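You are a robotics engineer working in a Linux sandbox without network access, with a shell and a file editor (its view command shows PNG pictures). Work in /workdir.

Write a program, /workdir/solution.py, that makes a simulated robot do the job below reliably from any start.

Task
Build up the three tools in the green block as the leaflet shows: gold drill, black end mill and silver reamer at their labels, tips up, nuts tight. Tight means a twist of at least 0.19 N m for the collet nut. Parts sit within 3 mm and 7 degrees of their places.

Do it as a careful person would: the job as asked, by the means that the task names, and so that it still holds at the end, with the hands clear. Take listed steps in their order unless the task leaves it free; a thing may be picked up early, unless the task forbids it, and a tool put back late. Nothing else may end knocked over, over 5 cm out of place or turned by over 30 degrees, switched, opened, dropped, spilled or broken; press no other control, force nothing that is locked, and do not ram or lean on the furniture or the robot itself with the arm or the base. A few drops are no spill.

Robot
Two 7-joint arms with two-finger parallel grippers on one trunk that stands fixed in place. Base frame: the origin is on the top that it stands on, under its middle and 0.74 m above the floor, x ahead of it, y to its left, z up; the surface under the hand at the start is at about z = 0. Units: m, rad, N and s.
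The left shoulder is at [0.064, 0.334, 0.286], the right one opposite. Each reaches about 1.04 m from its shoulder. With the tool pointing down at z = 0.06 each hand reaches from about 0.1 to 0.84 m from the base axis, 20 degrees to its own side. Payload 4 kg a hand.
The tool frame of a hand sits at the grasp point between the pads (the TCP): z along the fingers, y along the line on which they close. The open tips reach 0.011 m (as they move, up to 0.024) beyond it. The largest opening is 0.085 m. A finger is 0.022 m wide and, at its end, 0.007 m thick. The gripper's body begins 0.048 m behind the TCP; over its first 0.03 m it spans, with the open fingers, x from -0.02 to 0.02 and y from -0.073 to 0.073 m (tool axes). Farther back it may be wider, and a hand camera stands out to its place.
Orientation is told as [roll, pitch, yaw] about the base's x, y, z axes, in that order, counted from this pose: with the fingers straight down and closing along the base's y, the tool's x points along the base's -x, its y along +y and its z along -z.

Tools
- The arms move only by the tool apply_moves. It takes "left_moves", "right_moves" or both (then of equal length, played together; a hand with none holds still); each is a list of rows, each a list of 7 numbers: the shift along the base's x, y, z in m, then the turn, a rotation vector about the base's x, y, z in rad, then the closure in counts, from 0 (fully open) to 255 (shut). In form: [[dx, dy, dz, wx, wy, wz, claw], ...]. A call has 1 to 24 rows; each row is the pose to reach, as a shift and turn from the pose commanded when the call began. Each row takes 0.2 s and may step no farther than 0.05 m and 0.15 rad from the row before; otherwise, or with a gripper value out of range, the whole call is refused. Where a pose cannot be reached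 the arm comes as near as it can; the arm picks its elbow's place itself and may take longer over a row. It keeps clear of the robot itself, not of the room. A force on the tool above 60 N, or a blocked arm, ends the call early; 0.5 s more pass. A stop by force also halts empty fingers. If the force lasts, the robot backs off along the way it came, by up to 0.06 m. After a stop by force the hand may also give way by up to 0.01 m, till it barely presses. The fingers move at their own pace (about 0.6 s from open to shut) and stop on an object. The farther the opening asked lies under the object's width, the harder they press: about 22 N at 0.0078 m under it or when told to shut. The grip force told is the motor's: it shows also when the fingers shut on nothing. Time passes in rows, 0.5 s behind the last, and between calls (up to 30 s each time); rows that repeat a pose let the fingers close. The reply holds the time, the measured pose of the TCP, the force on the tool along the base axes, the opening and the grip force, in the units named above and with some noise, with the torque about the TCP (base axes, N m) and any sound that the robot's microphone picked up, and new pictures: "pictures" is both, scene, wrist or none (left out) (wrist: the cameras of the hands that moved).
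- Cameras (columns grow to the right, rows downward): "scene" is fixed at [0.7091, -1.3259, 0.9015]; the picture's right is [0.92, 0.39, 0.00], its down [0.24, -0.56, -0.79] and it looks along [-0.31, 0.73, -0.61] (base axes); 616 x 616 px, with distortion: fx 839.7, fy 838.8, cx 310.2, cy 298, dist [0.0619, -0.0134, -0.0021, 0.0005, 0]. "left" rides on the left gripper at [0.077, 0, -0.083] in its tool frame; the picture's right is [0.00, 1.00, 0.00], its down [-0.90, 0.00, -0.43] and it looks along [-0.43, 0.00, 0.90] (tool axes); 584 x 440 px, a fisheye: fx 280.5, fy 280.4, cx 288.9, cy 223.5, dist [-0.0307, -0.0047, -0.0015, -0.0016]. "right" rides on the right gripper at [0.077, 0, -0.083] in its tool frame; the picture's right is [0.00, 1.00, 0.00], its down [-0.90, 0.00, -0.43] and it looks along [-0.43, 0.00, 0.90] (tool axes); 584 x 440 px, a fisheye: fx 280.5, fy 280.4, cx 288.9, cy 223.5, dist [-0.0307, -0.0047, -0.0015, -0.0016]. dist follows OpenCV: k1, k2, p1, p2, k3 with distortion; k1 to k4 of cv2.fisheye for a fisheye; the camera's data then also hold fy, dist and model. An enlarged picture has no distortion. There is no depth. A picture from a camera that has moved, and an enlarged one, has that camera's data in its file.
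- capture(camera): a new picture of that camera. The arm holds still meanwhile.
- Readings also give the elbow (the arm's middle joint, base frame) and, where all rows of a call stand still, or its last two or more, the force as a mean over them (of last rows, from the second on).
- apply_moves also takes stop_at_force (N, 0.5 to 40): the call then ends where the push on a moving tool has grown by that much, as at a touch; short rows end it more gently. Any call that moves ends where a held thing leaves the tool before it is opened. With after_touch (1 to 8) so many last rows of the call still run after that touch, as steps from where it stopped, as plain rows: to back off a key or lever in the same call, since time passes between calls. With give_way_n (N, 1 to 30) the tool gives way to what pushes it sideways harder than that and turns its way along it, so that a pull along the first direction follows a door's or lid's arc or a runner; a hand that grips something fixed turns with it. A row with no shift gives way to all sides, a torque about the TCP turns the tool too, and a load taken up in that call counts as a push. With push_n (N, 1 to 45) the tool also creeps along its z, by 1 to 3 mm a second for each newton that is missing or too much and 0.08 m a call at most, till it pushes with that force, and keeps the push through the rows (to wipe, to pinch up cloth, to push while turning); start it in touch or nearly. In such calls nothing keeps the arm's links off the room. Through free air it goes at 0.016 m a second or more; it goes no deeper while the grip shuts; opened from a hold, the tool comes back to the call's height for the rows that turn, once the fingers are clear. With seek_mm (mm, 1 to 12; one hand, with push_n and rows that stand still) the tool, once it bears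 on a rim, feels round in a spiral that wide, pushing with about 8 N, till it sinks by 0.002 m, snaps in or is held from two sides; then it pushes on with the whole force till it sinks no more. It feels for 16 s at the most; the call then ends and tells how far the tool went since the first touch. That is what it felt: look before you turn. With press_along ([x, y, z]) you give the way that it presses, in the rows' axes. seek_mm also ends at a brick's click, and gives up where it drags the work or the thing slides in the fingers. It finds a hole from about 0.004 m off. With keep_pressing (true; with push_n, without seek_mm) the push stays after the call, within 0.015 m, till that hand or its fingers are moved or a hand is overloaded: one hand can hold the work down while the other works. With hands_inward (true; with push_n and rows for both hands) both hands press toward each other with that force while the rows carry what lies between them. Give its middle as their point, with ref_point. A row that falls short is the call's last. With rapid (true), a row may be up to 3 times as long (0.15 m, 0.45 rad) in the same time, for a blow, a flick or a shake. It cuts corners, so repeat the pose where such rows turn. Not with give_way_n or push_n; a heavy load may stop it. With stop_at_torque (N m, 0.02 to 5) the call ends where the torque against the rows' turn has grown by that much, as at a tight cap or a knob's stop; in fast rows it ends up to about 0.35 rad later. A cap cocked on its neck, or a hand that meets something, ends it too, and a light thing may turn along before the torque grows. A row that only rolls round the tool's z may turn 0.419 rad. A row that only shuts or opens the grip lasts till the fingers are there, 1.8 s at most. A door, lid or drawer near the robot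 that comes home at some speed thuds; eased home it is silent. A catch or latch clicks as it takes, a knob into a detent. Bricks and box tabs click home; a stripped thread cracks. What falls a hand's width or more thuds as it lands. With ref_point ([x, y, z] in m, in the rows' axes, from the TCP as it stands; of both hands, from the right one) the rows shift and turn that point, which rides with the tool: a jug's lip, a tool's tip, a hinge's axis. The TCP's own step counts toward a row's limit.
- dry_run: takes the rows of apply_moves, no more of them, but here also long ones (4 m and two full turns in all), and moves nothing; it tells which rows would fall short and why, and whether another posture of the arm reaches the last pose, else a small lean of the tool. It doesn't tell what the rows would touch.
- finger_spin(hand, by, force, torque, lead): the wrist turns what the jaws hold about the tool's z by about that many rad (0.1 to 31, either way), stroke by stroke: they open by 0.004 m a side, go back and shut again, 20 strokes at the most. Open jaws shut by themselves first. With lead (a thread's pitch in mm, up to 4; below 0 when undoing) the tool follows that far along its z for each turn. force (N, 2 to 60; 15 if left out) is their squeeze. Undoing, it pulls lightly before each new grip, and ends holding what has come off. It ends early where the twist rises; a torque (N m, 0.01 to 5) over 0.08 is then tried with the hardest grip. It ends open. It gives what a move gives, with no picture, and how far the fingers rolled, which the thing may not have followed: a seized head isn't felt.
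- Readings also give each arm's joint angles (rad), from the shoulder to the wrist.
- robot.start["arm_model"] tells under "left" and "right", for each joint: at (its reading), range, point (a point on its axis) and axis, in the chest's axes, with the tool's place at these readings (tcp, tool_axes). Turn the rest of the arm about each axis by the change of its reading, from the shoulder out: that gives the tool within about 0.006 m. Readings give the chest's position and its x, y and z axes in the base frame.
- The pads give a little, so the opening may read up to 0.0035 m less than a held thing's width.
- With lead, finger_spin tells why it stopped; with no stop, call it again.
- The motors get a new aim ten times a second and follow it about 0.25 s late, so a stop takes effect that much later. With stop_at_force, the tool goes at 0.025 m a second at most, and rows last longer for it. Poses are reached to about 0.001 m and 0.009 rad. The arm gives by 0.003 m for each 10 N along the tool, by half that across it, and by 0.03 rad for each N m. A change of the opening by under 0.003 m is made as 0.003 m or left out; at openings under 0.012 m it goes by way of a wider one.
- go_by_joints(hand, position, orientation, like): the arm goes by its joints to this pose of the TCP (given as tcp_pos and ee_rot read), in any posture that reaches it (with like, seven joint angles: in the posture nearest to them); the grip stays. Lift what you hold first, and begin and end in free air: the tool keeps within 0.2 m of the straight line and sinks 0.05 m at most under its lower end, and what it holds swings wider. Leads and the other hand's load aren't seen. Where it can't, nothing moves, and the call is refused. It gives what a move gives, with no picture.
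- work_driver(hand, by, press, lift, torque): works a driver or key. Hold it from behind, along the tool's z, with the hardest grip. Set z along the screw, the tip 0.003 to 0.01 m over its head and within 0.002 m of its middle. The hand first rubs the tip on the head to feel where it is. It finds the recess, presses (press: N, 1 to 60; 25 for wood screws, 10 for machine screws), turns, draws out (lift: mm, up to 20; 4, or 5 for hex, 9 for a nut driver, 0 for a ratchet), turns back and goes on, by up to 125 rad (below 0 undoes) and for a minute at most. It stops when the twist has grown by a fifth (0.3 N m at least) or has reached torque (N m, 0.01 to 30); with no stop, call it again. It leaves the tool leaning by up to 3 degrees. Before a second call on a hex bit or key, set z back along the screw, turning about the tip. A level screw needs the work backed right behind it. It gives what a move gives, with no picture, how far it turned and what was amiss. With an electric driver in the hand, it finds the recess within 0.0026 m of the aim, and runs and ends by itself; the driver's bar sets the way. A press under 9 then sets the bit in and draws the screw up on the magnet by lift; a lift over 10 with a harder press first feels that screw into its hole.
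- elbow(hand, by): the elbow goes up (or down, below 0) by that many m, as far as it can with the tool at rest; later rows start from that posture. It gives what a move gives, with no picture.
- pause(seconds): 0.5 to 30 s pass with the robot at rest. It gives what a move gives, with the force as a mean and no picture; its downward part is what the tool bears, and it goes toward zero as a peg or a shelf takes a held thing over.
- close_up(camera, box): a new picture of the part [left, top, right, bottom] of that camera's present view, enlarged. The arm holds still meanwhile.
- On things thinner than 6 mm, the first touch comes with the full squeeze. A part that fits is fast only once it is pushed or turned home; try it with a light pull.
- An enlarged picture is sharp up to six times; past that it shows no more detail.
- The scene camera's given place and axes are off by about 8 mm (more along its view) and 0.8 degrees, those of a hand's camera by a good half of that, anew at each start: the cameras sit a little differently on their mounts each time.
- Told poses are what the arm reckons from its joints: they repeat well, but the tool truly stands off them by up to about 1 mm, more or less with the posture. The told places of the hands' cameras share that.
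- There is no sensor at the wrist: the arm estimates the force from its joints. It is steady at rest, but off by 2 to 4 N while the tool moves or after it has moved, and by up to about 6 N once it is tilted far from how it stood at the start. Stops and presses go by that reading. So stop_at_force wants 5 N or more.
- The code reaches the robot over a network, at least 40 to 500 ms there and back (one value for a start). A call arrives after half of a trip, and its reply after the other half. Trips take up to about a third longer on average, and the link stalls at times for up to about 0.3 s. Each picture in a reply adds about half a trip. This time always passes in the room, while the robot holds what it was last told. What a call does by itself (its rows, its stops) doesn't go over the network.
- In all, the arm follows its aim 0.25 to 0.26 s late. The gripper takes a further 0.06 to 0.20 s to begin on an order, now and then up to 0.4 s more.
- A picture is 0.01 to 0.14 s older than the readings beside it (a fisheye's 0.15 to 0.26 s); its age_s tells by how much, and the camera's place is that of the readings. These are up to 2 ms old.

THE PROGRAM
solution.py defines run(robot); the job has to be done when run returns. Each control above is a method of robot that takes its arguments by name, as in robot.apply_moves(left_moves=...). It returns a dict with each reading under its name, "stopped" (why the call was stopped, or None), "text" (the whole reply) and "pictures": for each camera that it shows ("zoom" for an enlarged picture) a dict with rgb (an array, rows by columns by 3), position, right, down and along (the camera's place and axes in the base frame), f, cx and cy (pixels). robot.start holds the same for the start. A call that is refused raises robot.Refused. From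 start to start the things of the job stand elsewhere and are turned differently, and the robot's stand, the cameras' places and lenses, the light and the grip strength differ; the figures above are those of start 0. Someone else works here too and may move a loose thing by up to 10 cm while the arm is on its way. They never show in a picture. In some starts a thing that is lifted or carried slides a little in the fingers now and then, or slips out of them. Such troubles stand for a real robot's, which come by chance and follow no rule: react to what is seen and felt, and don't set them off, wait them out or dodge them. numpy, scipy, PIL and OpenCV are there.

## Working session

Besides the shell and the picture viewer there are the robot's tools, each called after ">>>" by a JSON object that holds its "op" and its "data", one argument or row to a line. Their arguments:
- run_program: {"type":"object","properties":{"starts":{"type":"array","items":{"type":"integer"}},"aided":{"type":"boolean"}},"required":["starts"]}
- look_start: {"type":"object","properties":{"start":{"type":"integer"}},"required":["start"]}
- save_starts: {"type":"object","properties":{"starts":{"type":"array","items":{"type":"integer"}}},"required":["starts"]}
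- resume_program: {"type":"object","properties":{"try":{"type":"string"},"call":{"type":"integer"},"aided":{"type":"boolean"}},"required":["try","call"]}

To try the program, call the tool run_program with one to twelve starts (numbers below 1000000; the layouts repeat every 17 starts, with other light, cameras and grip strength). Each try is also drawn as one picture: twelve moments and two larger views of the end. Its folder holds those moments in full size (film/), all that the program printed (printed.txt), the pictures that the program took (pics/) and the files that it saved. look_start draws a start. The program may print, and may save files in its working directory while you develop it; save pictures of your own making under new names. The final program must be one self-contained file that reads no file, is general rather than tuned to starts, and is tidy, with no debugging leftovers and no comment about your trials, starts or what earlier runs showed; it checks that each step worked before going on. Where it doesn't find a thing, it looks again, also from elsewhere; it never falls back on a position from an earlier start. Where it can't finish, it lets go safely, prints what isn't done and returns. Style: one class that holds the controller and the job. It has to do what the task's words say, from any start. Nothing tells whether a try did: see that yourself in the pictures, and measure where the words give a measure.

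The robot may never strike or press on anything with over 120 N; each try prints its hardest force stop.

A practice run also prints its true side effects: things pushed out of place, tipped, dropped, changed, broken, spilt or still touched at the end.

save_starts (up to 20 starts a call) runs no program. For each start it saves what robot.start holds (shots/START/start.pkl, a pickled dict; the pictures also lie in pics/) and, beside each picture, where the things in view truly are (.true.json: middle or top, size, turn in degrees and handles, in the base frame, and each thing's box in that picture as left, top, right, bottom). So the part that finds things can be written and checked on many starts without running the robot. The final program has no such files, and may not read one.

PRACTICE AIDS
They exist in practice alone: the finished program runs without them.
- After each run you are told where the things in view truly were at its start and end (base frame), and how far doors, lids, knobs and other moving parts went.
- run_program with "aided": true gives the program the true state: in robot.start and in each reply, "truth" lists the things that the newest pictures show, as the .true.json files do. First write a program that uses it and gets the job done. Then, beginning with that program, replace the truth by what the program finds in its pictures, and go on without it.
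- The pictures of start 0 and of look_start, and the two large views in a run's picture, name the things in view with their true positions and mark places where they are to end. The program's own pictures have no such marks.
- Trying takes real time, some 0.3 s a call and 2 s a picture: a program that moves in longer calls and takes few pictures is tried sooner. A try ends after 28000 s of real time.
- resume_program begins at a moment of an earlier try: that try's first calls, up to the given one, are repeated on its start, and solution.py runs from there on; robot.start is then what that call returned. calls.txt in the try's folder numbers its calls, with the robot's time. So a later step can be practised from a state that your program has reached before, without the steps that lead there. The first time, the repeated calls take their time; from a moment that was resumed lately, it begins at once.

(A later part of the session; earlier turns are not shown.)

```bash
cd /workdir; cat dev/parts/e_job.py
```

```text
class ToolBuilder:
    """Drives the arm that is nearer to the block, and builds the three tools with it.
    A step that does not work raises RuntimeError; the robot then backs off, looks again and repeats it."""

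    def __init__(self, robot):
        self.robot, self.readings = robot, dict(robot.start)
        self.hand = self.shoulder = self.camera = self.block = None
        self.opening = FULL_OPENING
        self.mount = np.zeros(6)
        self.fixtures, self.slabs, self.holes = [], [], []
        self.survey_shifts = cycle([(0, 0), (0.05, -0.05), (-0.05, 0.04), (0, -0.03)])
        self.sockets = [SimpleNamespace(x=step * SOCKET_PITCH, cutter=None, stack=[], tight=False)
                        for step in (0, -1, 1)]
        self.loose, self.misses, self.stock_known, self.strewn, self.touches = [], [], False, False, 0
        self.held = self.taken_from = self.unseated = self.lost = self.last_seen = None

    # ------------------------------------------------------------ moving

    def call(self, control, **arguments):
        """Makes a move; tells whether it was stopped on the way."""
        self.readings.update(getattr(self.robot, control)(**arguments))
        if self.held and self.reading("gripper_width") < 0.55 * width_of(self.held):
            self.lost = moved(self.held, tool_axes(self.pose()), self.pose()[:3])
            self.held, self.strewn = None, True
            self.forget(self.lost)
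            raise RuntimeError(f"the {self.lost.kind} has slipped out of the fingers")
        return bool(self.readings["stopped"])

    def reading(self, name, hand=None):
        return np.array(self.readings[f"{hand or self.hand}_{name}"])

    def pose(self):
        return np.r_[self.reading("tcp_pos"), self.reading("ee_rot")]

    def rows(self, path, start=None):
        pose = self.pose() if start is None else start
        turns = Rotation.from_matrix(tool_axes(path) @ tool_axes(pose).T).as_rotvec()
        claw = round(float(np.clip((FULL_OPENING - self.opening) / METRES_PER_COUNT, 0, 255)))
        return {f"{self.hand}_moves": [[*row, claw] for row in np.c_[path[:, :3] - pose[:3], turns].tolist()]}

    def joints(self):
        return joints_of(self.shoulder, self.pose())

    def follow(self, path, **options):
        """Moves along the poses; tells whether the move was stopped on the way."""
        return any(self.call("apply_moves", **self.rows(path[first:first + 24]), **options)
                   for first in range(0, len(path), 24))

    def line_to(self, goal, step=0.03):
        """The poses along a straight line from here."""
        pose = self.pose()
        change = np.r_[goal[:3] - pose[:3], wrap(goal[3:] - pose[3:])]
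        count = int(max(np.linalg.norm(change[:3]) / step, np.abs(change[3:]).sum() / 0.14)) + 1
        return np.linspace(pose, pose + change, count + 1)[1:]

    def move(self, path):
        """Goes along the poses through free air and comes to rest."""
        if self.follow(np.vstack([path, path[-1], path[-1]])) or np.linalg.norm(self.pose()[:3] - path[-1, :3]) > 0.005:
            raise RuntimeError("the arm did not get where it should")

    def lower(self, goal):
        """Goes down to the goal, the last of the way slowly; tells whether it touched something."""
        pose = self.pose()
        slow = min(0.032, (pose[2] - goal[2]) * 2 / 3)
        heights = np.r_[np.linspace(pose[2] - goal[2], slow, 9)[1:], np.linspace(slow, 0, 17)[1:]]
        return self.follow(raised(goal, heights), stop_at_force=7)

    def grip(self, opening):
        if opening != self.opening:
            self.opening = opening
            self.follow(np.tile(self.pose(), (2, 1)))

    def close_on(self, part):
        self.grip(0)
        if abs(self.reading("gripper_width") - width_of(part)) > max(0.004, 0.17 * width_of(part)):
            self.grip(width_of(part) + PLAY)
            self.forget(part, in_vain=True)
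            raise RuntimeError(f"the fingers did not get hold of the {part.kind}")

    def spheres(self):
        """The hand as it is now, with what it holds, even if that has slid."""
        if not self.held:
            return hand_spheres(self.opening)
        slid = moved(self.held, np.eye(3), -SLIDE * UP @ tool_axes(self.pose()))
        return np.vstack([hand_spheres(width_of(self.held)), spheres_of(self.held), spheres_of(slid)[:12]])

    def known_parts(self):
        stacked = [part for socket in self.sockets for part in socket.stack]
        return self.loose + stacked + [self.unseated] * bool(self.unseated)

    def obstacles(self, ignore=()):
        return self.fixtures + [piece for part in self.known_parts() if not any(part is other for other in ignore)
                                for piece in shape_of(part)]

    def room_at(self, point):
        return min(point[2], *(distance(point) for distance in self.obstacles()))

    def merit_of(self, spots):
        """How well spots on the bench suit a part: in the open, but near the block."""
        room = np.min([distance(spots) for distance in self.obstacles()], axis=0)
        return np.minimum(room, 0.07) - 0.06 * np.linalg.norm((spots - self.block)[..., :2], axis=-1)

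    def has_room(self, part):
        """Whether a part can be where it seems to be, without sinking into something or standing on a hole."""
        over_hole = np.linalg.norm((self.holes - part.foot)[:, :2], axis=1).min() < 0.01
        if part.kind in LABELS and not is_lying(part) and over_hole != bool(part.hidden):
            return False
        return self.room_at(middle_of(part)) > min(height for _, height in KINDS[part.kind].rests) - 0.003

    def unrest(self, part):
        """By how much a lying part sinks into something, or floats with one of its halves, beyond what a fit errs."""
        heights = np.linspace(0, length_of(part.kind), 12)
        gaps = [self.room_at(part.foot + height * part.axis) - radius_of(part.kind, height) for height in heights]
        return max(abs(min(gaps[:7])), abs(min(gaps[5:])), 0.002) - 0.002 if abs(part.axis[2]) < 0.7 else 0.0

    def clearance(self, poses, spheres, ignore=(), floor=0.0):
        """How far the spheres keep from everything at each pose; below 0 also where the arm can't take the pose."""
        joints = joints_of(self.shoulder, poses)
        room, points = room_of(joints), sphere_centres(spheres, poses)
        upper_arm = (poses_of(self.shoulder, joints)[1] - self.shoulder)[:, None]
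        share = np.clip(((points - self.shoulder) * upper_arm).sum(-1) / UPPER_ARM ** 2, 0, 1)[..., None]
        gaps = np.minimum(np.linalg.norm(points - self.shoulder - share * upper_arm, axis=-1) - 0.058,
                          points[..., 2] - floor)
        for distance in self.obstacles(ignore):
            gaps = np.minimum(gaps, distance(points))
        return np.minimum((gaps - spheres[:, 3]).min(-1), np.where(room < 0, room, 1))

    def clearance_above(self, poses, rises, spheres, ignore):
        """The least clearance on the way straight up from each pose."""
        gaps = np.ones(len(poses))
        for share in (0, 1, 0.5, 0.25, 0.75, 0.1):
            free = gaps > 0
            if free.any():
                gaps[free] = np.minimum(gaps[free], self.clearance(raised(poses, share * rises)[free], spheres, ignore))
        return gaps

    def waypoints(self, ends, spheres):
        """Postures with the hand in free air over the bench, those nearest to the way between the ends first."""
        random, count = np.random.default_rng(0), 600
        between = ends[0] + random.uniform(-0.2, 1.2, (count, 6)).clip(0, 1) * (ends[1] - ends[0])
        places = on_bench(self.block, random.uniform([-0.45, -0.25, 0.15], [0.45, 0.1, 0.4], (count, 3)))
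        poses = poses_of(self.shoulder, between)[0]
        poses[:, 3:5] *= random.uniform(-0.5, 1.5, (count, 1)).clip(0, 1)
        joints = joints_of(self.shoulder, np.c_[places, poses[:, 3:]])
        joints[:, 5] = between[:, 5] + random.normal(0, 0.5, count)
        joints = joints[self.clearance(poses_of(self.shoulder, joints)[0], spheres, floor=TRAVEL_HEIGHT) > 0.015]
        return joints[np.argsort(np.linalg.norm((joints[:, None] - ends) * JOINT_SWEEPS, axis=-1).sum(1))]

    def route(self, goal):
        """The joint angles at the corners of a free way to the goal; none if there is no way.
        If there is no direct one, straight legs branch out from both ends until they meet."""
        spheres, floor = self.spheres(), TRAVEL_HEIGHT - 0.015
        poses = np.array([self.pose(), goal])
        ends, margins = joints_of(self.shoulder, poses), self.clearance(poses, spheres, floor=floor) - 0.002

        def advance(start, end):
            line = np.linspace(start, end, int(np.linalg.norm((end - start) * JOINT_SWEEPS) / 0.012) + 2)
            path = poses_of(self.shoulder, line)[0]
            needed = (margins + 0.1 * np.linalg.norm(path[:, None, :3] - poses[:, :3], axis=-1)).min(1)
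            blocked = self.clearance(path, spheres, floor=floor) < np.minimum(needed, 0.012)
            return line[int(0.7 * blocked.argmax())] if blocked.any() else end

        if np.array_equal(advance(*ends), ends[1]):
            return list(ends)
        trees = [[[end]] for end in ends]
        for attempt, target in enumerate(self.waypoints(ends, spheres)):
            for tree in trees[::(-1) ** attempt]:
                chain = min(tree, key=lambda chain: np.linalg.norm((chain[-1] - target) * JOINT_SWEEPS))
                target = advance(chain[-1], target)
                tree.append([*chain, target])
            if trees[0][-1][-1] is trees[1][-1][-1]:
                corners = trees[0][-1] + trees[1][-1][-2::-1]
                for first, corner in enumerate(corners):
                    del corners[first + 1:next((last for last in range(len(corners) - 1, first + 1, -1)
                                                if advance(corner, corners[last]) is corners[last]), 0)]
                return corners
        return []

    def travel(self, goal, onward=()):
        """Goes to the goal by the joints, so that the arm keeps the posture that the plans count on.
        Tells whether it got there and can go on through the further poses."""
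        corners, mirror = self.route(goal), np.resize([1 if self.hand == "left" else -1, 1], 7)
        for start, end in zip(corners, corners[1:]):
            for joints in np.linspace(start, end, int(np.abs(end - start)[:5].max()) + 2)[1:]:
                pose, like = poses_of(self.shoulder, joints)[0].tolist(), (np.insert(joints, 2, 0) * mirror).tolist()
                try:
                    if self.call("go_by_joints", hand=self.hand, position=pose[:3], orientation=pose[3:], like=like):
                        raise RuntimeError("the arm met something on its way")
                except self.robot.Refused:
                    return False
        if corners and onward:
            return "every row" in self.robot.dry_run(**self.rows(np.array(onward)))["text"]
        return bool(corners)

    def back_off(self):
        """Lifts the hand clear of the work; an empty hand first opens a little."""
        if not self.held:
            self.grip(min(max(self.opening, self.reading("gripper_width") + PLAY / 2), FULL_OPENING))
        pose = self.pose()
        heights = np.arange(0, 0.175 - lowest(self.spheres(), pose), 0.01)
        if len(heights):
            gaps = self.clearance(raised(pose, heights), self.spheres(), floor=TRAVEL_HEIGHT - 0.015)
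            self.follow(self.line_to(raised(pose, heights[np.argmax(np.minimum(gaps, 0.012))])))

    # ------------------------------------------------------------ seeing

    def view_of(self, picture):
        spheres = hand_spheres(self.reading("gripper_width"))
        return make_view(picture, self.mount, np.c_[sphere_centres(spheres, self.pose()), spheres[:, 3]])

    def pixel_of(self, point):
        """Where a point shows in the hand camera now, and how far it is from it."""
        local = (point - self.pose()[:3]) @ tool_axes(self.pose())
        return project(self.camera, local), np.linalg.norm(local - self.camera.eye)

    def close_up(self, point, radius):
        pixel, distance = self.pixel_of(point)
        half = np.clip(radius / distance * self.camera.focal[0], 49, 200)
        corner = np.clip(pixel - half, 0, np.array(self.camera.seen.shape[::-1]) - 2 * half)
        reply = self.robot.close_up(camera=self.hand, box=[int(edge) for edge in [*corner, *corner + 2 * half]])
        return self.view_of(reply["pictures"]["zoom"])

    def go_to_view(self, point, distances, cost_of, floor=TRAVEL_HEIGHT):
        """Brings the camera to a clear view of the point. cost_of rates the directions to it and the wrist's turns."""
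        choices = grid(distances, np.radians(np.arange(-20, 51, 10)), np.radians(np.arange(0, 360, 15)))
        poses = poses_holding(CAMERA_PLACE + choices[:, :1] * CLEAR_SIGHT, point, choices * [0, 1, 1])
        sights, joints = -tool_axes(poses) @ CLEAR_SIGHT, joints_of(self.shoulder, poses)
        room, twists = room_of(joints), joints[:, 5]
        rays = point + np.linspace(0.03, 0.18, 11)[:, None, None] * sights
        hidden = np.min([distance(rays).min(0) for distance in self.obstacles()], axis=0)
        costs = cost_of(sights, twists) + 4 * choices[:, 0]
        costs -= 50 * np.minimum(hidden, 0.02) + 5 * np.minimum(room, 0.04)
        order = np.flatnonzero(room > 0)[np.argsort(costs[room > 0])]
        free = (pose for first in range(0, len(order), 60) for batch in [poses[order[first:first + 60]]]
                for pose in batch[self.clearance(batch, self.spheres(), floor=floor - 0.01) > 0.01])
        return any(self.travel(pose) for pose in islice(free, 0, 15, 3))

    def look_at(self, point, radius, side=None, earlier=()):
        """A close-up of the point: from this side or else from nearby, and from elsewhere than the earlier views.
        None if the camera can't be brought there."""
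        twist, used = self.joints()[5], [unit(view.eye - point) for view in earlier]

        def cost_of(sights, twists):
            askew = np.abs(np.arccos(sights[:, 2]) - 0.4) if side is None else np.linalg.norm(sights - side, axis=1)
            repeated = sum(np.maximum(0.4 - np.linalg.norm(sights - sight, axis=1), 0) for sight in used)
            return 2 * askew + 5 * repeated + 0.15 * np.abs(twists - twist)

        return self.close_up(point, radius) if self.go_to_view(point, [0.18, 0.22, 0.26, 0.31], cost_of) else None

    def choose_hand(self):
        """Finds the block roughly, if need be by turning the hand cameras about, and takes the arm next to it."""
        pictures = list(self.robot.start["pictures"].values())
        for turn in (1.0, -2.0, 1.0, None):
            self.block = find_block([make_view(picture) for picture in pictures])
            if self.block is not None or turn is None:
                break
            rows = [[0, 0, 0, 0, 0, turn * step / 8, 0] for step in range(1, 9)]
< truncated lines 260-600 >
...e - body) @ way).max() + 0.018) + np.outer(choices[:, 0], np.cross(way, UP))
            poses = poses_holding(tip_reach(0) * UP, tips, choices[:, 1:])
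            poses[:, 2] += middle[2] - 0.003 - lowest(spheres, poses)
            poses = poses[self.clearance_above(poses, np.full(len(poses), 0.13), spheres, ()) > 0.001]
            for shift in steps[1:] * np.r_[way, 0, 0, 0]:
                poses = poses[self.clearance(poses + shift, spheres, [part]) > 0.001] if len(poses) else poses
            for pose in poses[:9:3]:
                if self.travel(raised(pose, 0.13), [pose, pose + shift]):
                    self.forget(part, in_vain=True)
                    self.strewn = True
                    if not self.follow(self.line_to(pose, 0.006), stop_at_force=9):
                        self.follow(self.line_to(pose + shift, 0.004), stop_at_force=9)
                    self.follow(self.line_to(raised(self.pose() - shift / 20, 0.13), 0.015))
                    return True
        return False

    def set_down(self, socket):
        """Puts the held part down in the open, as upright as the hand can, and turned so that it is easy to take."""
        lean, choices = np.arctan2(self.held.axis[0], -self.held.axis[2]), []
        (tilt, height), _ = self.rest_for(self.held.kind, lean)
        spots = self.spots_round(on_bench(self.block, [0, -0.03, 0]), 0.8, 0.28)
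        spots = spots[spots[:, 2] == 0][::23] + height * UP
        angles = grid([0], [lean - np.copysign(tilt, lean)], HEADINGS[::3])
        poses = np.array([poses_holding(middle_of(self.held), spot, angles) for spot in spots])
        merits = self.merit_of(spots) + [min(room_of(joints_of(self.shoulder, each)).max(), 0.04) for each in poses]
        for _ in range(8):
            best, merit = merits.argmax(), merits.max()
            merits[np.linalg.norm(spots - spots[best], axis=1) < 0.05] = -1
            gaps = self.clearance_above(raised(poses[best], 0.004), 0.15, hand_spheres(width_of(self.held) + PLAY), ())
            for pose, gap in zip(poses[best][gaps > 0.001], gaps[gaps > 0.001]):
                part = moved(self.held, tool_axes(pose), pose[:3])
                part = make_part(part.kind, part.foot, part.axis)
                grasp = next(self.grasps(part, socket), None) or next(self.grasps(part), [9])
                choices.append((grasp[0] - 25 * min(gap, 0.012) - 10 * merit, pose, part))
        for _, pose, part in sorted(choices, key=lambda choice: choice[0])[:12]:
            above = raised(pose, self.lift_of(part))
            if self.travel(above, [pose]):
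                self.lower(raised(pose, -0.001))
                self.let_go(above)
                return self.loose.append(part)
        self.put_back()

    def put_back(self):
        """Puts the held part down where it was taken."""
        above, self.stock_known = raised(self.taken_from, 0.14), False
        if not self.travel(above):
            raise RuntimeError(f"there is no room to put the {self.held.kind} down")
        self.lower(self.taken_from)
        self.let_go(above)

    def let_go(self, above):
        opening, self.held = width_of(self.held) + PLAY, None
        self.grip(opening)
        self.move(self.line_to(above, 0.015))

    def come_over(self, socket):
        """Brings the held part upright over the socket; tells whether it got there."""
        if -self.held.axis[2] < np.cos(MOST_LEAN + 0.1):
            return False
        poses, aboves, gaps = self.placings(self.held, socket, self.block[2] + HEADINGS)
        joints = joints_of(self.shoulder, poses)
        costs = 0.1 * np.abs(joints[:, 5] - self.joints()[5])
        costs -= 25 * np.minimum(gaps, 0.02) + 10 * np.minimum(room_of(joints), 0.04)
        best = [index for index in np.argsort(costs) if gaps[index] > 0.002]
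        return any(self.travel(aboves[index], [poses[index]]) for index in best[:12:2])

    def place(self, socket):
        """Lowers the held part into the socket and lets go. Where it meets the rim, it is tried a little aside."""
        name, kind = self.held.kind, KINDS[self.held.kind]
        (release,), (above,), _ = self.placings(self.held, socket, self.pose()[5:])
        foot = (tool_axes(release) @ self.held.foot)[2]
        release = raised(release, -0.002 * (release[2] + foot < kind.seat + 0.0005))
        for step in range(12):
            aside = np.r_[0.0008 * np.sqrt(step) * about_z(2.4 * step)[:, 0], 0, 0, 0]
            self.move(self.line_to(above + aside))
            self.lower(release + aside)
            if self.pose()[2] + foot < kind.sunk:
                if name == "chuck" and self.pose()[2] + foot > kind.seat + 0.003:
                    self.unseated = make_part(name, self.axis_of(socket) + (kind.seat + KEY_HEIGHT) * UP)
                return self.let_go(above + aside)
            self.move(self.line_to(above + aside))
        self.set_down(socket)
        raise RuntimeError(f"the {name} does not go in")

    def sighting(self, name, socket, heights):
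        """The part on the socket's axis, with its foot at one of these heights, that two close-ups show best."""
        base = self.axis_of(socket)
        point = base + (KINDS[name].seat + 0.6 * length_of(name)) * UP
        views = [self.close_up(point, 0.06)]
        side = 0.8 * UP - 0.6 * unit((views[0].eye - point) * [1, 1, 0] @ about_z(1.2))
        views += filter(None, [self.look_at(point, 0.06, side, views)])
        fits = [refine(set_in(name, base, height), views, 0.0007 * np.eye(3), 0.02 * np.eye(3)[:2], (0.002,), 0.01)
                for height in heights]
        return max(fits, key=lambda fit: fit.score), views

    def check_seat(self, socket):
        name = self.due(socket)
        kind = KINDS[name]
        rises = [0] if name in LABELS else np.arange(0, min(max(kind.rim - kind.seat, 0.012), 0.02), 0.003)
        self.unseated = None
        for _ in range(2):
            part, views = self.sighting(name, socket, np.add(kind.seat, rises))
            crown = [outline_match(name, part.foot[None], part.axis[None], view, 0.002, kind.crown) for view in views]
            if np.mean(crown) > kind.clear:
                break
        else:
            self.strewn = True
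            self.forget(part)
            raise RuntimeError(f"the {name} does not show in its place")
        if part.foot[2] > kind.seat + 0.004 or part.axis[2] < np.cos(0.12):
            self.unseated = part
            raise RuntimeError(f"the {name} does not sit right")
        part = set_in(name, middle_of(part), kind.seat)
        socket.stack.append(refine(part, views, 0.0007 * np.eye(3)[:2], weight=0.01))

    def make_room(self, part):
        """Shifts a part that can't be taken where it is, or takes up a neighbour that may be in the way."""
        if part.kind == "chuck" and is_lying(part) and self.drag_out(part):
            return
        for other in sorted(self.loose, key=lambda other: np.linalg.norm(middle_of(other) - middle_of(part))):
            near = np.linalg.norm(middle_of(other) - middle_of(part)) < 0.09
            if near and other is not part and not other.hidden and self.take(other):
                return
        self.touches = 0
        if part.hidden or part is self.unseated or not self.push_out(part):
            self.forget(part)
            raise RuntimeError(f"the {part.kind} is out of reach")

    def install(self, socket):
        """Puts in the part that is due; of several, the one that is easiest to take.
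        One that lies awkwardly is only put down anew."""
        name = self.due(socket)
        if not self.held and not (self.unseated and name == "chuck"):
            parts = [self.unseated] if self.unseated else [part for part in self.loose if part.kind == name]
            part = min(parts, key=lambda part: next(self.grasps(part, socket), [np.inf])[0])
            if not self.take(part, socket) and not self.take(part):
                return self.make_room(part)
        if self.held:
            if self.held.kind != name or not self.come_over(socket):
                return self.set_down(socket if self.held.kind == name else None)
            self.place(socket)
        if self.unseated and name == "chuck":
            self.turn_home(socket)
        self.check_seat(socket)

    # ------------------------------------------------------------ turning

    def come_round(self, socket, part, middle, top):
        """Brings the open fingers down round a part in the socket, at the height of middle; returns a run of poses,
        as long and as upright as there is room for, that turns it clockwise. The part lies as deep between the pads
        as the top of the tool allows, since they squeeze harder there."""
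        self.grip(width_of(part) + PLAY)
        headings, strokes = -0.13 * np.arange(70), []
        for lean in np.radians([0, 10, -10, 20, -20, 30, -30]):
            point = max((top - middle) * np.cos(lean) + 0.005 * abs(np.sin(lean)) + 0.0025 - PALM_DEPTH, 0.003) * UP
            poses = poses_holding(point, self.axis_of(socket) + middle * UP, grid([0], [lean], headings))
            gaps = self.clearance_above(poses, 0.08, self.spheres(), [*socket.stack, part])
            gaps = np.minimum(gaps, room_of(joints_of(self.shoulder, poses)))
            for count in (22, 16, 10, 7):
                least = np.lib.stride_tricks.sliding_window_view(gaps, count).min(1)
                if least.max() > 0.002:
                    strokes.append((abs(lean) - 0.02 * count, poses[least.argmax():][:count]))
        for _, stroke in sorted(strokes, key=lambda item: item[0])[:8]:
            if self.travel(raised(stroke[0], 0.085), list(stroke[::3])):
                if self.follow(self.line_to(stroke[0], 0.006), stop_at_force=9):
                    raise RuntimeError(f"the fingers touched something on their way to the {part.kind}")
                return stroke
        raise RuntimeError(f"the hand can't get round the {part.kind}")

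    def turn_home(self, socket):
        """Presses the chuck onto the keys and turns it, by half a turn at the most, until its slots drop over them."""
        chuck, level = self.unseated, KINDS["chuck"].seat + KEY_HEIGHT
        stroke = self.come_round(socket, chuck, level + chuck.grip, level + length_of("chuck"))
        for index in islice(cycle(range(0, len(stroke) - 3, 3)), 10):
            if index == 0:
                self.grip(width_of(chuck) + PLAY)
                self.follow(self.line_to(stroke[0]))
                self.close_on(chuck)
            path, height = np.linspace(stroke[index], stroke[index + 3], 9)[1:], self.pose()[2]
            self.follow(raised(path, height - stroke[0, 2]), push_n=6, press_along=[0, 0, -1])
            if self.pose()[2] < max(height - 0.0025, stroke[0, 2] - 0.0055):
                break
        self.grip(width_of(chuck) + PLAY)
        self.move(self.line_to(raised(self.pose(), 0.06), 0.015))

    def swing(self, poses):
        """Turns through the poses. They count from the first one, so that a load does not draw the hand aside."""
        if self.call("apply_moves", **self.rows(poses[1:], poses[0]), rapid=True):
            raise RuntimeError("the hand was stopped in its turn")

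    def twist_along(self, poses):
        """Turns through the poses one by one; returns the mean reading of the twist."""
        readings = []
        for first in range(len(poses) - 1):
            self.swing(poses[first:first + 2])
            readings.append(self.reading("torque")[2])
        return np.mean(readings)

    def tighten(self, socket):
        """Screws the nut down stroke by stroke until the pads slip on it, then checks its twist and its height."""
        (cutter, nut), home = socket.stack[2:], KINDS["nut"].seat - THREAD_LENGTH
        stroke = self.come_round(socket, nut, home + 0.012, cutter.foot[2] + length_of(cutter.kind))
        stroke = raised(stroke, np.linspace(0, -0.001, len(stroke)))[::3]
        turns = max(nut.foot[2] - home, 0) / THREAD_PITCH + 0.5
        for _ in np.arange(0, turns * 2 * np.pi, stroke[0, 5] - stroke[-1, 5]):
            self.close_on(nut)
            self.swing(stroke)
            self.grip(width_of(nut) + PLAY)
            self.swing(stroke[::-1])
        steps = np.linspace(stroke[0], stroke[2], 9)
        idle = self.twist_along(steps)
        self.swing(stroke[2::-1])
        self.close_on(nut)
        twist = self.twist_along(steps) - idle
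        self.grip(width_of(nut) + PLAY)
        self.move(self.line_to(raised(self.pose(), 0.06), 0.015))
        seen, _ = self.sighting("nut", socket, home + np.arange(-0.003, 0.011, 0.003))
        nut.foot[2], is_down = seen.foot[2], seen.foot[2] < KINDS["nut"].seat - THREAD_PITCH
        if twist < TIGHT and not is_down:
            self.unseated = socket.stack.pop()
            raise RuntimeError("the nut has not caught its thread")
        if twist < TIGHT or not is_down:
            raise RuntimeError("the nut is not tight yet")
        socket.tight = True

    # ------------------------------------------------------------ the job

    def next_step(self):
        """The first step of the leaflet that is not yet done, or None."""
        if not self.stock_known and not self.held:
            return self.take_stock
        for level in range(4):
            for socket in self.sockets:
                if len(socket.stack) == level:
                    return partial(self.install, socket)
                if level == 3 and not socket.tight:
                    return partial(self.tighten, socket)
        return None

    def build(self):
        self.choose_hand()
        attempts = Counter()
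        while step := self.next_step():
            progress = sum(len(socket.stack) + socket.tight for socket in self.sockets)
            attempts[progress] += 1
            if attempts[progress] > 20:
                raise RuntimeError("this step has been tried too often")
            try:
                step()
            except (RuntimeError, self.robot.Refused) as trouble:
                print(f"Once more: {trouble}.")
                self.back_off()

    def leave(self):
        """Sets down what is still held, where it was taken, and takes the hand clear."""
        with suppress(RuntimeError, self.robot.Refused):
            if self.held:
                self.put_back()
        self.back_off()
        self.follow(self.line_to(raised(self.pose(), 0.05)))

    def run(self):
        try:
            self.build()
            print("The three tools are built and their nuts are tight.")
        except Exception as trouble:
            print(f"Stopped: {trouble}.")
            for socket in self.sockets:
                left = ["chuck", "collet", "cutter", "nut", "tightening"][len(socket.stack) + socket.tight:]
                print(f"Not done for the {socket.cutter or 'tool'}: {', '.join(left) or 'nothing'}.")
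        if self.hand:
            self.leave()


def run(robot):
    ToolBuilder(robot).run()
```

```bash
cd /workdir; sed -n 258,602p dev/parts/e_job.py
```

```text
                break
            rows = [[0, 0, 0, 0, 0, turn * step / 8, 0] for step in range(1, 9)]
            self.call("apply_moves", left_moves=rows, right_moves=rows, pictures="both")
            pictures = list(self.readings["pictures"].values())
        if self.block is None:
            raise RuntimeError("the green block is not in sight")
        self.hand = "left" if self.block[1] > 0 else "right"
        self.shoulder = SHOULDERS[self.hand]
        self.camera = make_view(self.robot.capture(camera=self.hand)["pictures"][self.hand])
        (eye, axes), pose = self.camera.told, self.pose()
        self.camera.told = (eye - pose[:3]) @ tool_axes(pose), axes @ tool_axes(pose)
        set_mount(self.camera, self.mount)
        self.fixtures = self.robot_shapes() + [slope(places_round(self.block, [0], [0.13], [0])[0], 0.9)]

    def robot_shapes(self):
        """The post, the base of this arm, and the other arm, which stays where it is."""
        other = "left" if self.hand == "right" else "right"
        tcp, elbow = self.reading("tcp_pos", other), self.reading("elbow", other)
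        wrist = tcp - WRIST_TO_TCP * tool_axes(np.r_[tcp, self.reading("ee_rot", other)])[:, 2]
        return [cylinder(0 * UP, 0.085 * UP, 0.054), box([-0.022, 0, 0.088], np.eye(3), [0.196, 0.066, 0.04]),
                cylinder(0.1 * UP, [-0.14, 0, 0.78], 0.026),
                cylinder(self.shoulder * [1, 1, 0], self.shoulder + 0.05 * UP, 0.052),
                cylinder(*(tcp + np.outer([-0.07, 1.15], wrist - tcp)), 0.1), cylinder(wrist, elbow, 0.07)]

    def survey(self, shift):
        """Wide views from all over the bench, and close-ups of the sockets while the camera is not yet calibrated."""
        side = np.sign(about_z(self.block[2])[:2, 0] @ (self.block - self.shoulder)[:2])
        wide, close = [], []
        self.grip(FULL_OPENING)
        for x, y, turn in STATIONS:
            point = on_bench(self.block, [side * x + shift[0], y + shift[1], 0])
            if self.go_to_view(point, [0.35, 0.39, 0.43], lambda sights, twists: (
                    3 * np.arccos(sights[:, 2].clip(-1, 1)) + np.abs(twists + side * np.radians(turn))), 0.16):
                wide.append(self.view_of(self.robot.capture(camera=self.hand)["pictures"][self.hand]))
                for socket in [] if self.mount.any() else sockets_of(self.block):
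                    pixel, distance = self.pixel_of(socket)
                    if distance < 0.38 and np.linalg.norm(pixel - self.camera.centre + [0, 40]) < 150:
                        close.append(self.close_up(socket, 0.06))
        if len(wide) < 3:
            raise RuntimeError("the bench can't be surveyed")
        return wide, close

    def map_fixtures(self, views):
        """Finds the two blue stands and the leaflet."""
        guesses = partial(places_round, self.block)
        blue, places = [colour_lead(view, 2) for view in views], []
        for length, width, height in (PARTS_STAND, CHUCK_STAND):
            spots = guesses(np.arange(-0.6, 0.65, 0.02), np.arange(-0.3, 0.3, 0.02), [0])
            spots = spots[np.argsort(-agreement(views, blue, spots * [1, 1, 0] + height * UP))[:160]]
            fits = [fit_panel(views, blue, height * UP, [length / 2, 0, 0], [0, width / 2, 0],
                              np.vstack([spots + np.radians(first + turn) * UP for turn in range(0, 60, 15)]))
                    for first in (0, 60, 120)]
            places.append(max(fits, key=lambda fit: fit[1])[0])
        face, pale = np.array(LEAFLET) * [0, 0.5, 0.5], [paleness(view) for view in views]
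        fits = [fit_panel(views, pale, face, [LEAFLET[0] / 2, 0, 0], face,
                          guesses(np.arange(-0.3, 0.3, 0.03), first + np.arange(0, 0.06, 0.02), np.arange(-20, 21, 8)))
                for first in (0.1, 0.16, 0.22, 0.28)]
        self.set_fixtures(*places, max(fits, key=lambda fit: fit[1])[0])

    def set_fixtures(self, parts_stand, chuck_stand, leaflet):
        wall = np.r_[(leaflet + about_z(self.block[2]) @ [0, 0.35, 0])[:2], self.block[2]]
        self.slabs = [(self.block, PLATE), (parts_stand, PARTS_STAND), (self.block, BLOCK), (chuck_stand, CHUCK_STAND)]
        self.holes = on_bench(parts_stand, CUTTER_HOLES)
        self.fixtures = self.robot_shapes() + [slab(*each) for each in self.slabs]
        self.fixtures += [slab(np.r_[socket[:2], self.block[2]], KEYS) for socket in sockets_of(self.block)]
        self.fixtures += [slab(wall, (3, 0.2, 2)), slope(leaflet, LEAFLET[0] + 0.02)]

    def read_labels(self):
        """Tells each socket which cutter belongs into it; returns the close-ups."""
        side = about_z(self.block[2]) @ [0, -0.6, 0.8]
        scores, views = np.zeros((3, 3)), [[], [], []]
        for index in [1, 0, 2] * 3:
            if scores[index].max() < 0.45 and not (views[index] and (scores.max(1) > 0.45).sum() > 1):
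                x = self.sockets[index].x
                if view := self.look_at(on_bench(self.block, [x, -0.03, 0.055]), 0.06, side, views[index]):
                    views[index].append(view)
                    scores[index] = np.maximum(scores[index], read_label(view, self.block, x))
        if (scores.max(1) > 0.4).sum() < 2:
            raise RuntimeError("the labels can't be read")
        for socket, column in zip(self.sockets, best_pairing(scores)):
            socket.cutter = list(LABELS)[column]
        return sum(views, [])

    def spots_round(self, centre, length, width):
        """Points on the bench, and on the fixtures' tops, where there is room for a part.
        Only one that has fallen can be on the block or on the chucks' stand."""
        spots = grid(np.arange(-length / 2, length / 2, 0.003), np.arange(-width / 2, width / 2, 0.003), [0])
        spots = on_bench(np.r_[centre[:2], self.block[2]], spots)
        for place, size in self.slabs[:4 if self.strewn else 2]:
            spots[slab(place, size)(spots + 0.001 * UP) < 0, 2] = size[2]
        for distance in self.obstacles():
            spots = spots[distance(spots + 0.012 * UP) > 0.003]
        return spots

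    def missing(self):
        """The kinds of the parts whose place is not known, one entry for each part."""
        kinds = ["chuck"] * 3 + ["nut"] * 3 + list(LABELS) + ["collet"] * 3
        for part in self.known_parts():
            kinds.remove(part.kind if part.kind in kinds else next(kind for kind in kinds if kind in LABELS))
        return kinds

    def leads(self, views, former):
        """Places that are worth a close look, as (kinds, point, reach): where parts were before, then clear outlines
        of standing parts, then by turns the faint outlines and whatever stands out from the bench, above all near
        the place where a part was last seen."""
        yield from (([part.kind], middle_of(part), 0.012) for part in former)
        odd, faint = [oddness(view) for view in views], []
        for kind in self.wanted(KINDS):
            rest, spots = KINDS[kind].rests[0], self.spots_round(self.block, 1.25, 0.6)
            spots = spots[spots[:, 2] == PARTS_STAND[2]] if kind in LABELS else spots
            spots = spots[np.argsort(-agreement(views, odd, spots + rest[1] * UP))[:15000]]
            for part in sorted(scan(kind, rest, spots, views, 8), key=lambda part: -part.score):
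                if part.score > (0.2 if kind == "chuck" else 0.3):
                    yield [kind], middle_of(part), 0.012
                else:
                    faint.append(part)
        faint.sort(key=lambda part: -part.score)
        spots = self.spots_round(self.block, 1.25, 0.6) + 0.012 * UP
        origin = self.block if self.last_seen is None else self.last_seen
        merits = carving(views, odd, spots) / (1 + ((spots - origin)[:, :2] ** 2).sum(1) / 0.3 ** 2)
        merits *= np.clip(np.min([distance(spots) for distance in self.obstacles()], axis=0) / 0.025, 0.3, 1)
        for index in range(12):
            spot = spots[merits.argmax()]
            merits[np.linalg.norm(spots - spot, axis=1) < 0.035] = 0
            yield list(KINDS), spot, 0.036
            yield from [([part.kind], middle_of(part), 0.012) for part in faint[index:index + 1]]

    def wanted(self, kinds):
        """Those of the kinds that are missing; any one of the missing cutters stands for them all."""
        missing, asked = self.missing(), [kind for kind in kinds if kind in LABELS]
        cutters = [kind for kind in [*asked, *LABELS] if asked and kind in missing]
        return [kind for kind in KINDS if kind in cutters[:1] or kind in missing and kind in set(kinds) - set(LABELS)]

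    def inspect(self, kinds, point, reach, least):
        """If a part of these kinds is missing, takes a close look round the point, and notes down the missing part
        that shows best there. One that fell, or that does not show clearly, has to show from more sides, and then
        with the least certainty. It takes more where the hand has come in vain before."""
        if not self.wanted(kinds) or self.room_at(point) < 0.003:
            return
        views, spots = [], self.spots_round(point, 2 * reach, 2 * reach)
        while len(spots) and len(views) < 3 and (view := self.look_at(point, 0.05 + reach, earlier=views)):
            views.append(blank_edges(view, self.slabs))
            fits = [part for kind in self.wanted([*kinds, "chuck", "collet", "nut"]) for rest in KINDS[kind].rests
                    for part in scan(kind, rest, spots, views, 3) if self.has_room(part)]
            fits = [settle(part, views) for part in sorted(fits, key=partial(certainty, views=views))[-4:]]
            fits += [let_lean(part, views) for part in fits if is_lying(part) and len(views) > 1]
            part = max(filter(self.has_room, fits), default=None,
                       key=lambda part: certainty(part, views) - 20 * self.unrest(part))
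            if not part or certainty(part, views) < 0.7 * least and (reach > 0.02 or len(views) > 1):
                return
            misses = sum(np.linalg.norm(middle_of(part) - place) < 0.02 for place in self.misses)
            fallen = is_lying(part) or part.kind in LABELS and not part.hidden
            if certainty(part, views) > [0.35 + fallen, 0.25, least][len(views) - 1] + 0.08 * misses:
                if part.kind in LABELS:
                    part = tip_ahead(part, views) if is_lying(part) else part
                    part.colours = colour_of(part, view)
                return self.loose.append(part)
            point = middle_of(part)
            spots = np.vstack([spots, self.spots_round(point, 0.03, 0.03)])

    def take_stock(self):
        """Finds the fixtures and all parts that are not yet in the block. While one is missing, it looks again
        from somewhat other places, and makes do with less certainty."""
        lost, self.lost = self.lost, None
        for socket in self.sockets if lost else ():
            if self.due(socket) == lost.kind and np.linalg.norm((lost.foot - self.axis_of(socket))[:2]) < 0.03:
                self.stock_known = True
                return self.check_seat(socket)
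        former, self.loose = self.loose, []
        for least, shift in zip((0.17, 0.14, 0.11, 0.09), self.survey_shifts):
            wide, close = self.survey(shift)
            if not self.mount.any():
                self.block = fit_block(wide, self.block)
                self.block, self.mount = calibrate(wide + close, self.block, self.mount)
                set_mount(self.camera, self.mount)
            self.map_fixtures(wide)
            if not self.sockets[0].cutter:
                self.block, self.mount = calibrate(wide + close + self.read_labels(), self.block, self.mount)
            del close
            for lead in self.leads(wide, former):
                self.inspect(*lead, least)
                if not self.missing():
                    self.name_cutters()
                    self.stock_known = True
                    return
        raise LookupError("can't find: " + ", ".join(self.missing()))

    def forget(self, part, in_vain=False):
        """Has the part searched for anew; in_vain tells that it is not, or no longer, at its place."""
        self.misses += [middle_of(part)] * in_vain
        self.loose, self.stock_known = [other for other in self.loose if other is not part], False
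        self.last_seen = middle_of(part)

    def name_cutters(self):
        cutters = [part for part in self.loose if part.kind in LABELS]
        placed = [part.kind for part in self.known_parts()[len(self.loose):]]
        kinds = [kind for kind in LABELS if kind not in placed]
        if cutters:
            scores = np.array([[cutter.colours[kind] for kind in kinds] for cutter in cutters])
            for cutter, column in zip(cutters, best_pairing(scores)):
                cutter.kind = kinds[column]

    # ------------------------------------------------------------ taking and placing

    def due(self, socket):
        """The kind of part that goes next into the socket."""
        return ("chuck", "collet", socket.cutter, "nut", None)[len(socket.stack)]

    def axis_of(self, socket):
        """Where the socket's axis meets the bench: by the last part that was put in."""
        return socket.stack[-1].foot * [1, 1, 0] if socket.stack else on_bench(self.block, [socket.x, 0, 0])

    def placings(self, held, socket, headings):
        """For each heading: the pose in which to let go of the held part, the pose above that to come by,
        and the clearance between the two."""
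        kind, width = KINDS[held.kind], width_of(held)
        lean = [np.arctan2(held.axis[1], -held.axis[2]), np.arcsin(held.axis[0])]
        seated = poses_holding(held.foot, self.axis_of(socket) + kind.seat * UP,
                               np.c_[np.tile(lean, (len(headings), 1)), headings])
        spheres = np.unique(np.vstack([hand_spheres(width), hand_spheres(width + PLAY)]), axis=0)
        drop = max(kind.rim + 0.001 - lowest(spheres, seated[0]), 0)
        top = max([TRAVEL_HEIGHT] + [part.foot[2] + length_of(part.kind) for part in socket.stack])
        rise = top + SLIDE + 0.01 - kind.seat
        gaps = self.clearance_above(raised(seated, drop), rise - drop, spheres, [*socket.stack, self.unseated])
        return raised(seated, drop), raised(seated, rise), gaps - (drop > 0.018 or held.grip != kind.grips[0])

    def rest_for(self, kind, lean):
        """The most upright rest in which a hand that leans so over a part can put it down, and what that costs."""
        rests = np.array([rest for rest in KINDS[kind].rests if rest[0] or kind not in LABELS])
        tilts = np.abs(np.abs(lean)[..., None] - rests[:, 0])
        costs = rests[:, 0] + tilts / 2 + 10 * np.maximum(tilts - 0.9, 0)
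        return rests[costs.argmin(-1)], costs.min(-1)

    def grasps(self, part, socket=None):
        """Yields (cost, pose of the grasp, pose above it), the best first; with a socket, only such as let the part
        be placed there. The pads lie along the part; the hand may lean over it and come from any side."""
        kind, spheres = KINDS[part.kind], hand_spheres(width_of(part) + PLAY)
        choices = grid(kind.depths, HEADINGS - np.pi, HEADINGS)
        turns = frame_along(part.axis, UP if is_lying(part) else (1, 0, 0))
        turns = turns @ Rotation.from_euler("yz", choices[:, 1:]).as_matrix()
        depth, lean, _ = choices.T
        overlap = depth * np.abs(np.sin(lean)) + 0.011 * np.abs(np.cos(lean))
        usable = (turns[:, 2, 2] > np.cos(MOST_LEAN)) & (np.abs(turns[:, 2, 1]) < 0.6) & (overlap > 0.003)
        usable &= (np.abs(lean) < MOST_LEAN) & (part.grip == kind.grips[0]) | (not socket)
        (depth, lean, _), turns = choices[usable].T, turns[usable]
        if not usable.any():
            return
        points = np.outer(tip_reach(width_of(part)) - depth, UP)
        poses = poses_holding(points, grip_of(part), Rotation.from_matrix(turns).as_euler("xyz"))
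        joints, tilts = joints_of(self.shoulder, poses), np.arccos(turns[:, 2, 2].clip(-1, 1))
        room = room_of(joints)
        costs = np.maximum(np.abs(lean), tilts) if socket else tilts / 2 + self.rest_for(part.kind, lean)[1]
        costs += 30 * (kind.depths[0] - depth) + 0.5 * np.abs(turns[:, 2, 1]) - 5 * np.minimum(room, 0.04)
        costs += 0.02 * np.abs(joints[:, 5] - self.joints()[5])
        order = np.flatnonzero(room > 0)[np.argsort(costs[room > 0])]
        rises = max(TRAVEL_HEIGHT, spheres_of(part)[:, 2].max() + 0.012) - lowest(spheres, poses)

        @lru_cache(maxsize=None)
        def can_place(reach, lean):
            held = copy(part)
            held.axis = np.array([np.sin(lean), 0, -np.cos(lean)])
            held.foot = reach * UP - part.grip * held.axis
            return self.placings(held, socket, self.block[2] + HEADINGS)[2].max() > 0.004

        for first in range(0, len(order), 110):
            batch = order[first:first + 110]
            gaps = self.clearance_above(poses[batch], np.maximum(rises[batch], self.lift_of(part)), spheres, [part])
            found = [(costs[index] - 25 * min(gap, 0.012), poses[index], raised(poses[index], rises[index]))
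                     for index, gap in zip(batch, gaps)
                     if gap > 0.001 + 0.002 * self.touches and (not socket or can_place(points[index, 2], lean[index]))]
            yield from sorted(found, key=lambda grasp: grasp[0])

    def lift_of(self, part):
        """How far a part must be lifted to clear the things on the bench."""
        return max(TRAVEL_HEIGHT + SLIDE + 0.01 - spheres_of(part)[:, 2].min(), 0.085)

    def take_hold(self, part, socket=None):
        """Comes over the part, makes sure of where it is now, and grips it; tells whether it was in reach."""
        self.grip(width_of(part) + PLAY)
        for _ in range(3):
            grasp = next((grasp for _, grasp, above in islice(self.grasps(part, socket), self.touches, 24, 3)
                          if self.travel(above, [grasp])), None)
            if grasp is None:
                return False
            view = self.close_up(middle_of(part), 0.035 + length_of(part.kind) / 3)
            turns = [0.06 * UP] * is_lying(part)
            seen = settle(refine(part, [view], 0.003 * np.eye(3)[:2], turns, (0.006, 0.003)), [view])
            if certainty(seen, [view]) < 0.1:
                self.forget(part, in_vain=True)
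                self.unseated = None
                raise RuntimeError(f"the {part.kind} is no longer where it was")
            shift, turn = grip_of(seen) - grip_of(part), np.linalg.norm(seen.axis - part.axis)
            vars(part).update(vars(seen))
            if np.linalg.norm(shift) < 0.004 and turn < 0.05:
                break
        grasp = grasp + np.r_[shift, 0, 0, 0]
        self.move(self.line_to(raised(grasp, self.pose()[2] - grasp[2])))
        if self.follow(self.line_to(grasp, 0.006), stop_at_force=9):
            self.touches += 1
            self.forget(part)
            raise RuntimeError(f"the fingers touched something on their way to the {part.kind}")
        self.close_on(part)
        pose, axes = self.pose(), tool_axes(self.pose())
        self.held, self.taken_from = moved(part, axes.T, -pose[:3] @ axes), pose
        self.held.foot[1], self.held.hidden = 0.0, 0.0
        self.held.axis = unit(self.held.axis * [1, 0, 1])
        self.loose, self.unseated, self.touches = [other for other in self.loose if other is not part], None, 0
        return True

    def take(self, part, socket=None):
        if self.take_hold(part, socket):
            self.move(self.line_to(raised(self.pose(), self.lift_of(part)), 0.015))
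        return bool(self.held)

    def drag_out(self, chuck):
        """Pulls a lying chuck that can't be lifted where it is into the open, by its foot; tells whether it could."""
        chuck.grip = 0.012
        try:
            if not self.take_hold(chuck):
                return False
        finally:
            chuck.grip = KINDS["chuck"].grips[1]
        ways = np.pad(about_z(HEADINGS)[:, :, 0], ((0, 0), (0, 3)))
        gaps = [self.clearance(self.pose() + far * ways, self.spheres(), floor=-1) for far in np.linspace(0.01, 0.1, 7)]
        way = ways[np.argmax(10 * np.minimum(np.min(gaps, axis=0), 0.002) + gaps[-1])]
        self.follow(self.line_to(self.pose() + 0.1 * way, 0.005), stop_at_force=9)
        dragged = moved(self.held, tool_axes(self.pose()), self.pose()[:3])
        self.loose.append(make_part("chuck", dragged.foot, dragged.axis))
        self.let_go(raised(self.pose(), 0.11))
        return True

    def push_out(self, part):
        """Pushes a hemmed-in part into the open with the shut fingers; tells whether there was a way."""
        self.grip(0)
        spheres, body, middle = self.spheres(), spheres_of(part)[:, :3], middle_of(part)
        choices = grid([-0.008, 0, 0.008], [-0.45, 0, 0.45], [-0.8, -0.4, 0, 0.4, 0.8], HEADINGS[::3])
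        choices = choices[np.argsort(np.abs(choices) @ [50, 1, 1, 0])]
        steps, ways = np.linspace(0, 0.08, 9)[:, None], about_z(HEADINGS)[:, :, 0]
        gaps = np.min([distance(body + (steps * ways[:, None])[..., None, :]).min(-1)
                       for distance in self.obstacles([part])], axis=0)
        ways = ways[gaps.min(1) > np.minimum(gaps[:, 0], 0.003) - 0.001]
        for way in sorted(ways, key=lambda way: -self.merit_of((middle + 0.07 * way) * [1, 1, 0] + 0.004 * UP)):
            tips = middle - way * (((middle - body) @ way).max() + 0.018) + np.outer(choices[:, 0], np.cross(way, UP))
            poses = poses_holding(tip_reach(0) * UP, tips, choices[:, 1:])
            poses[:, 2] += middle[2] - 0.003 - lowest(spheres, poses)
```

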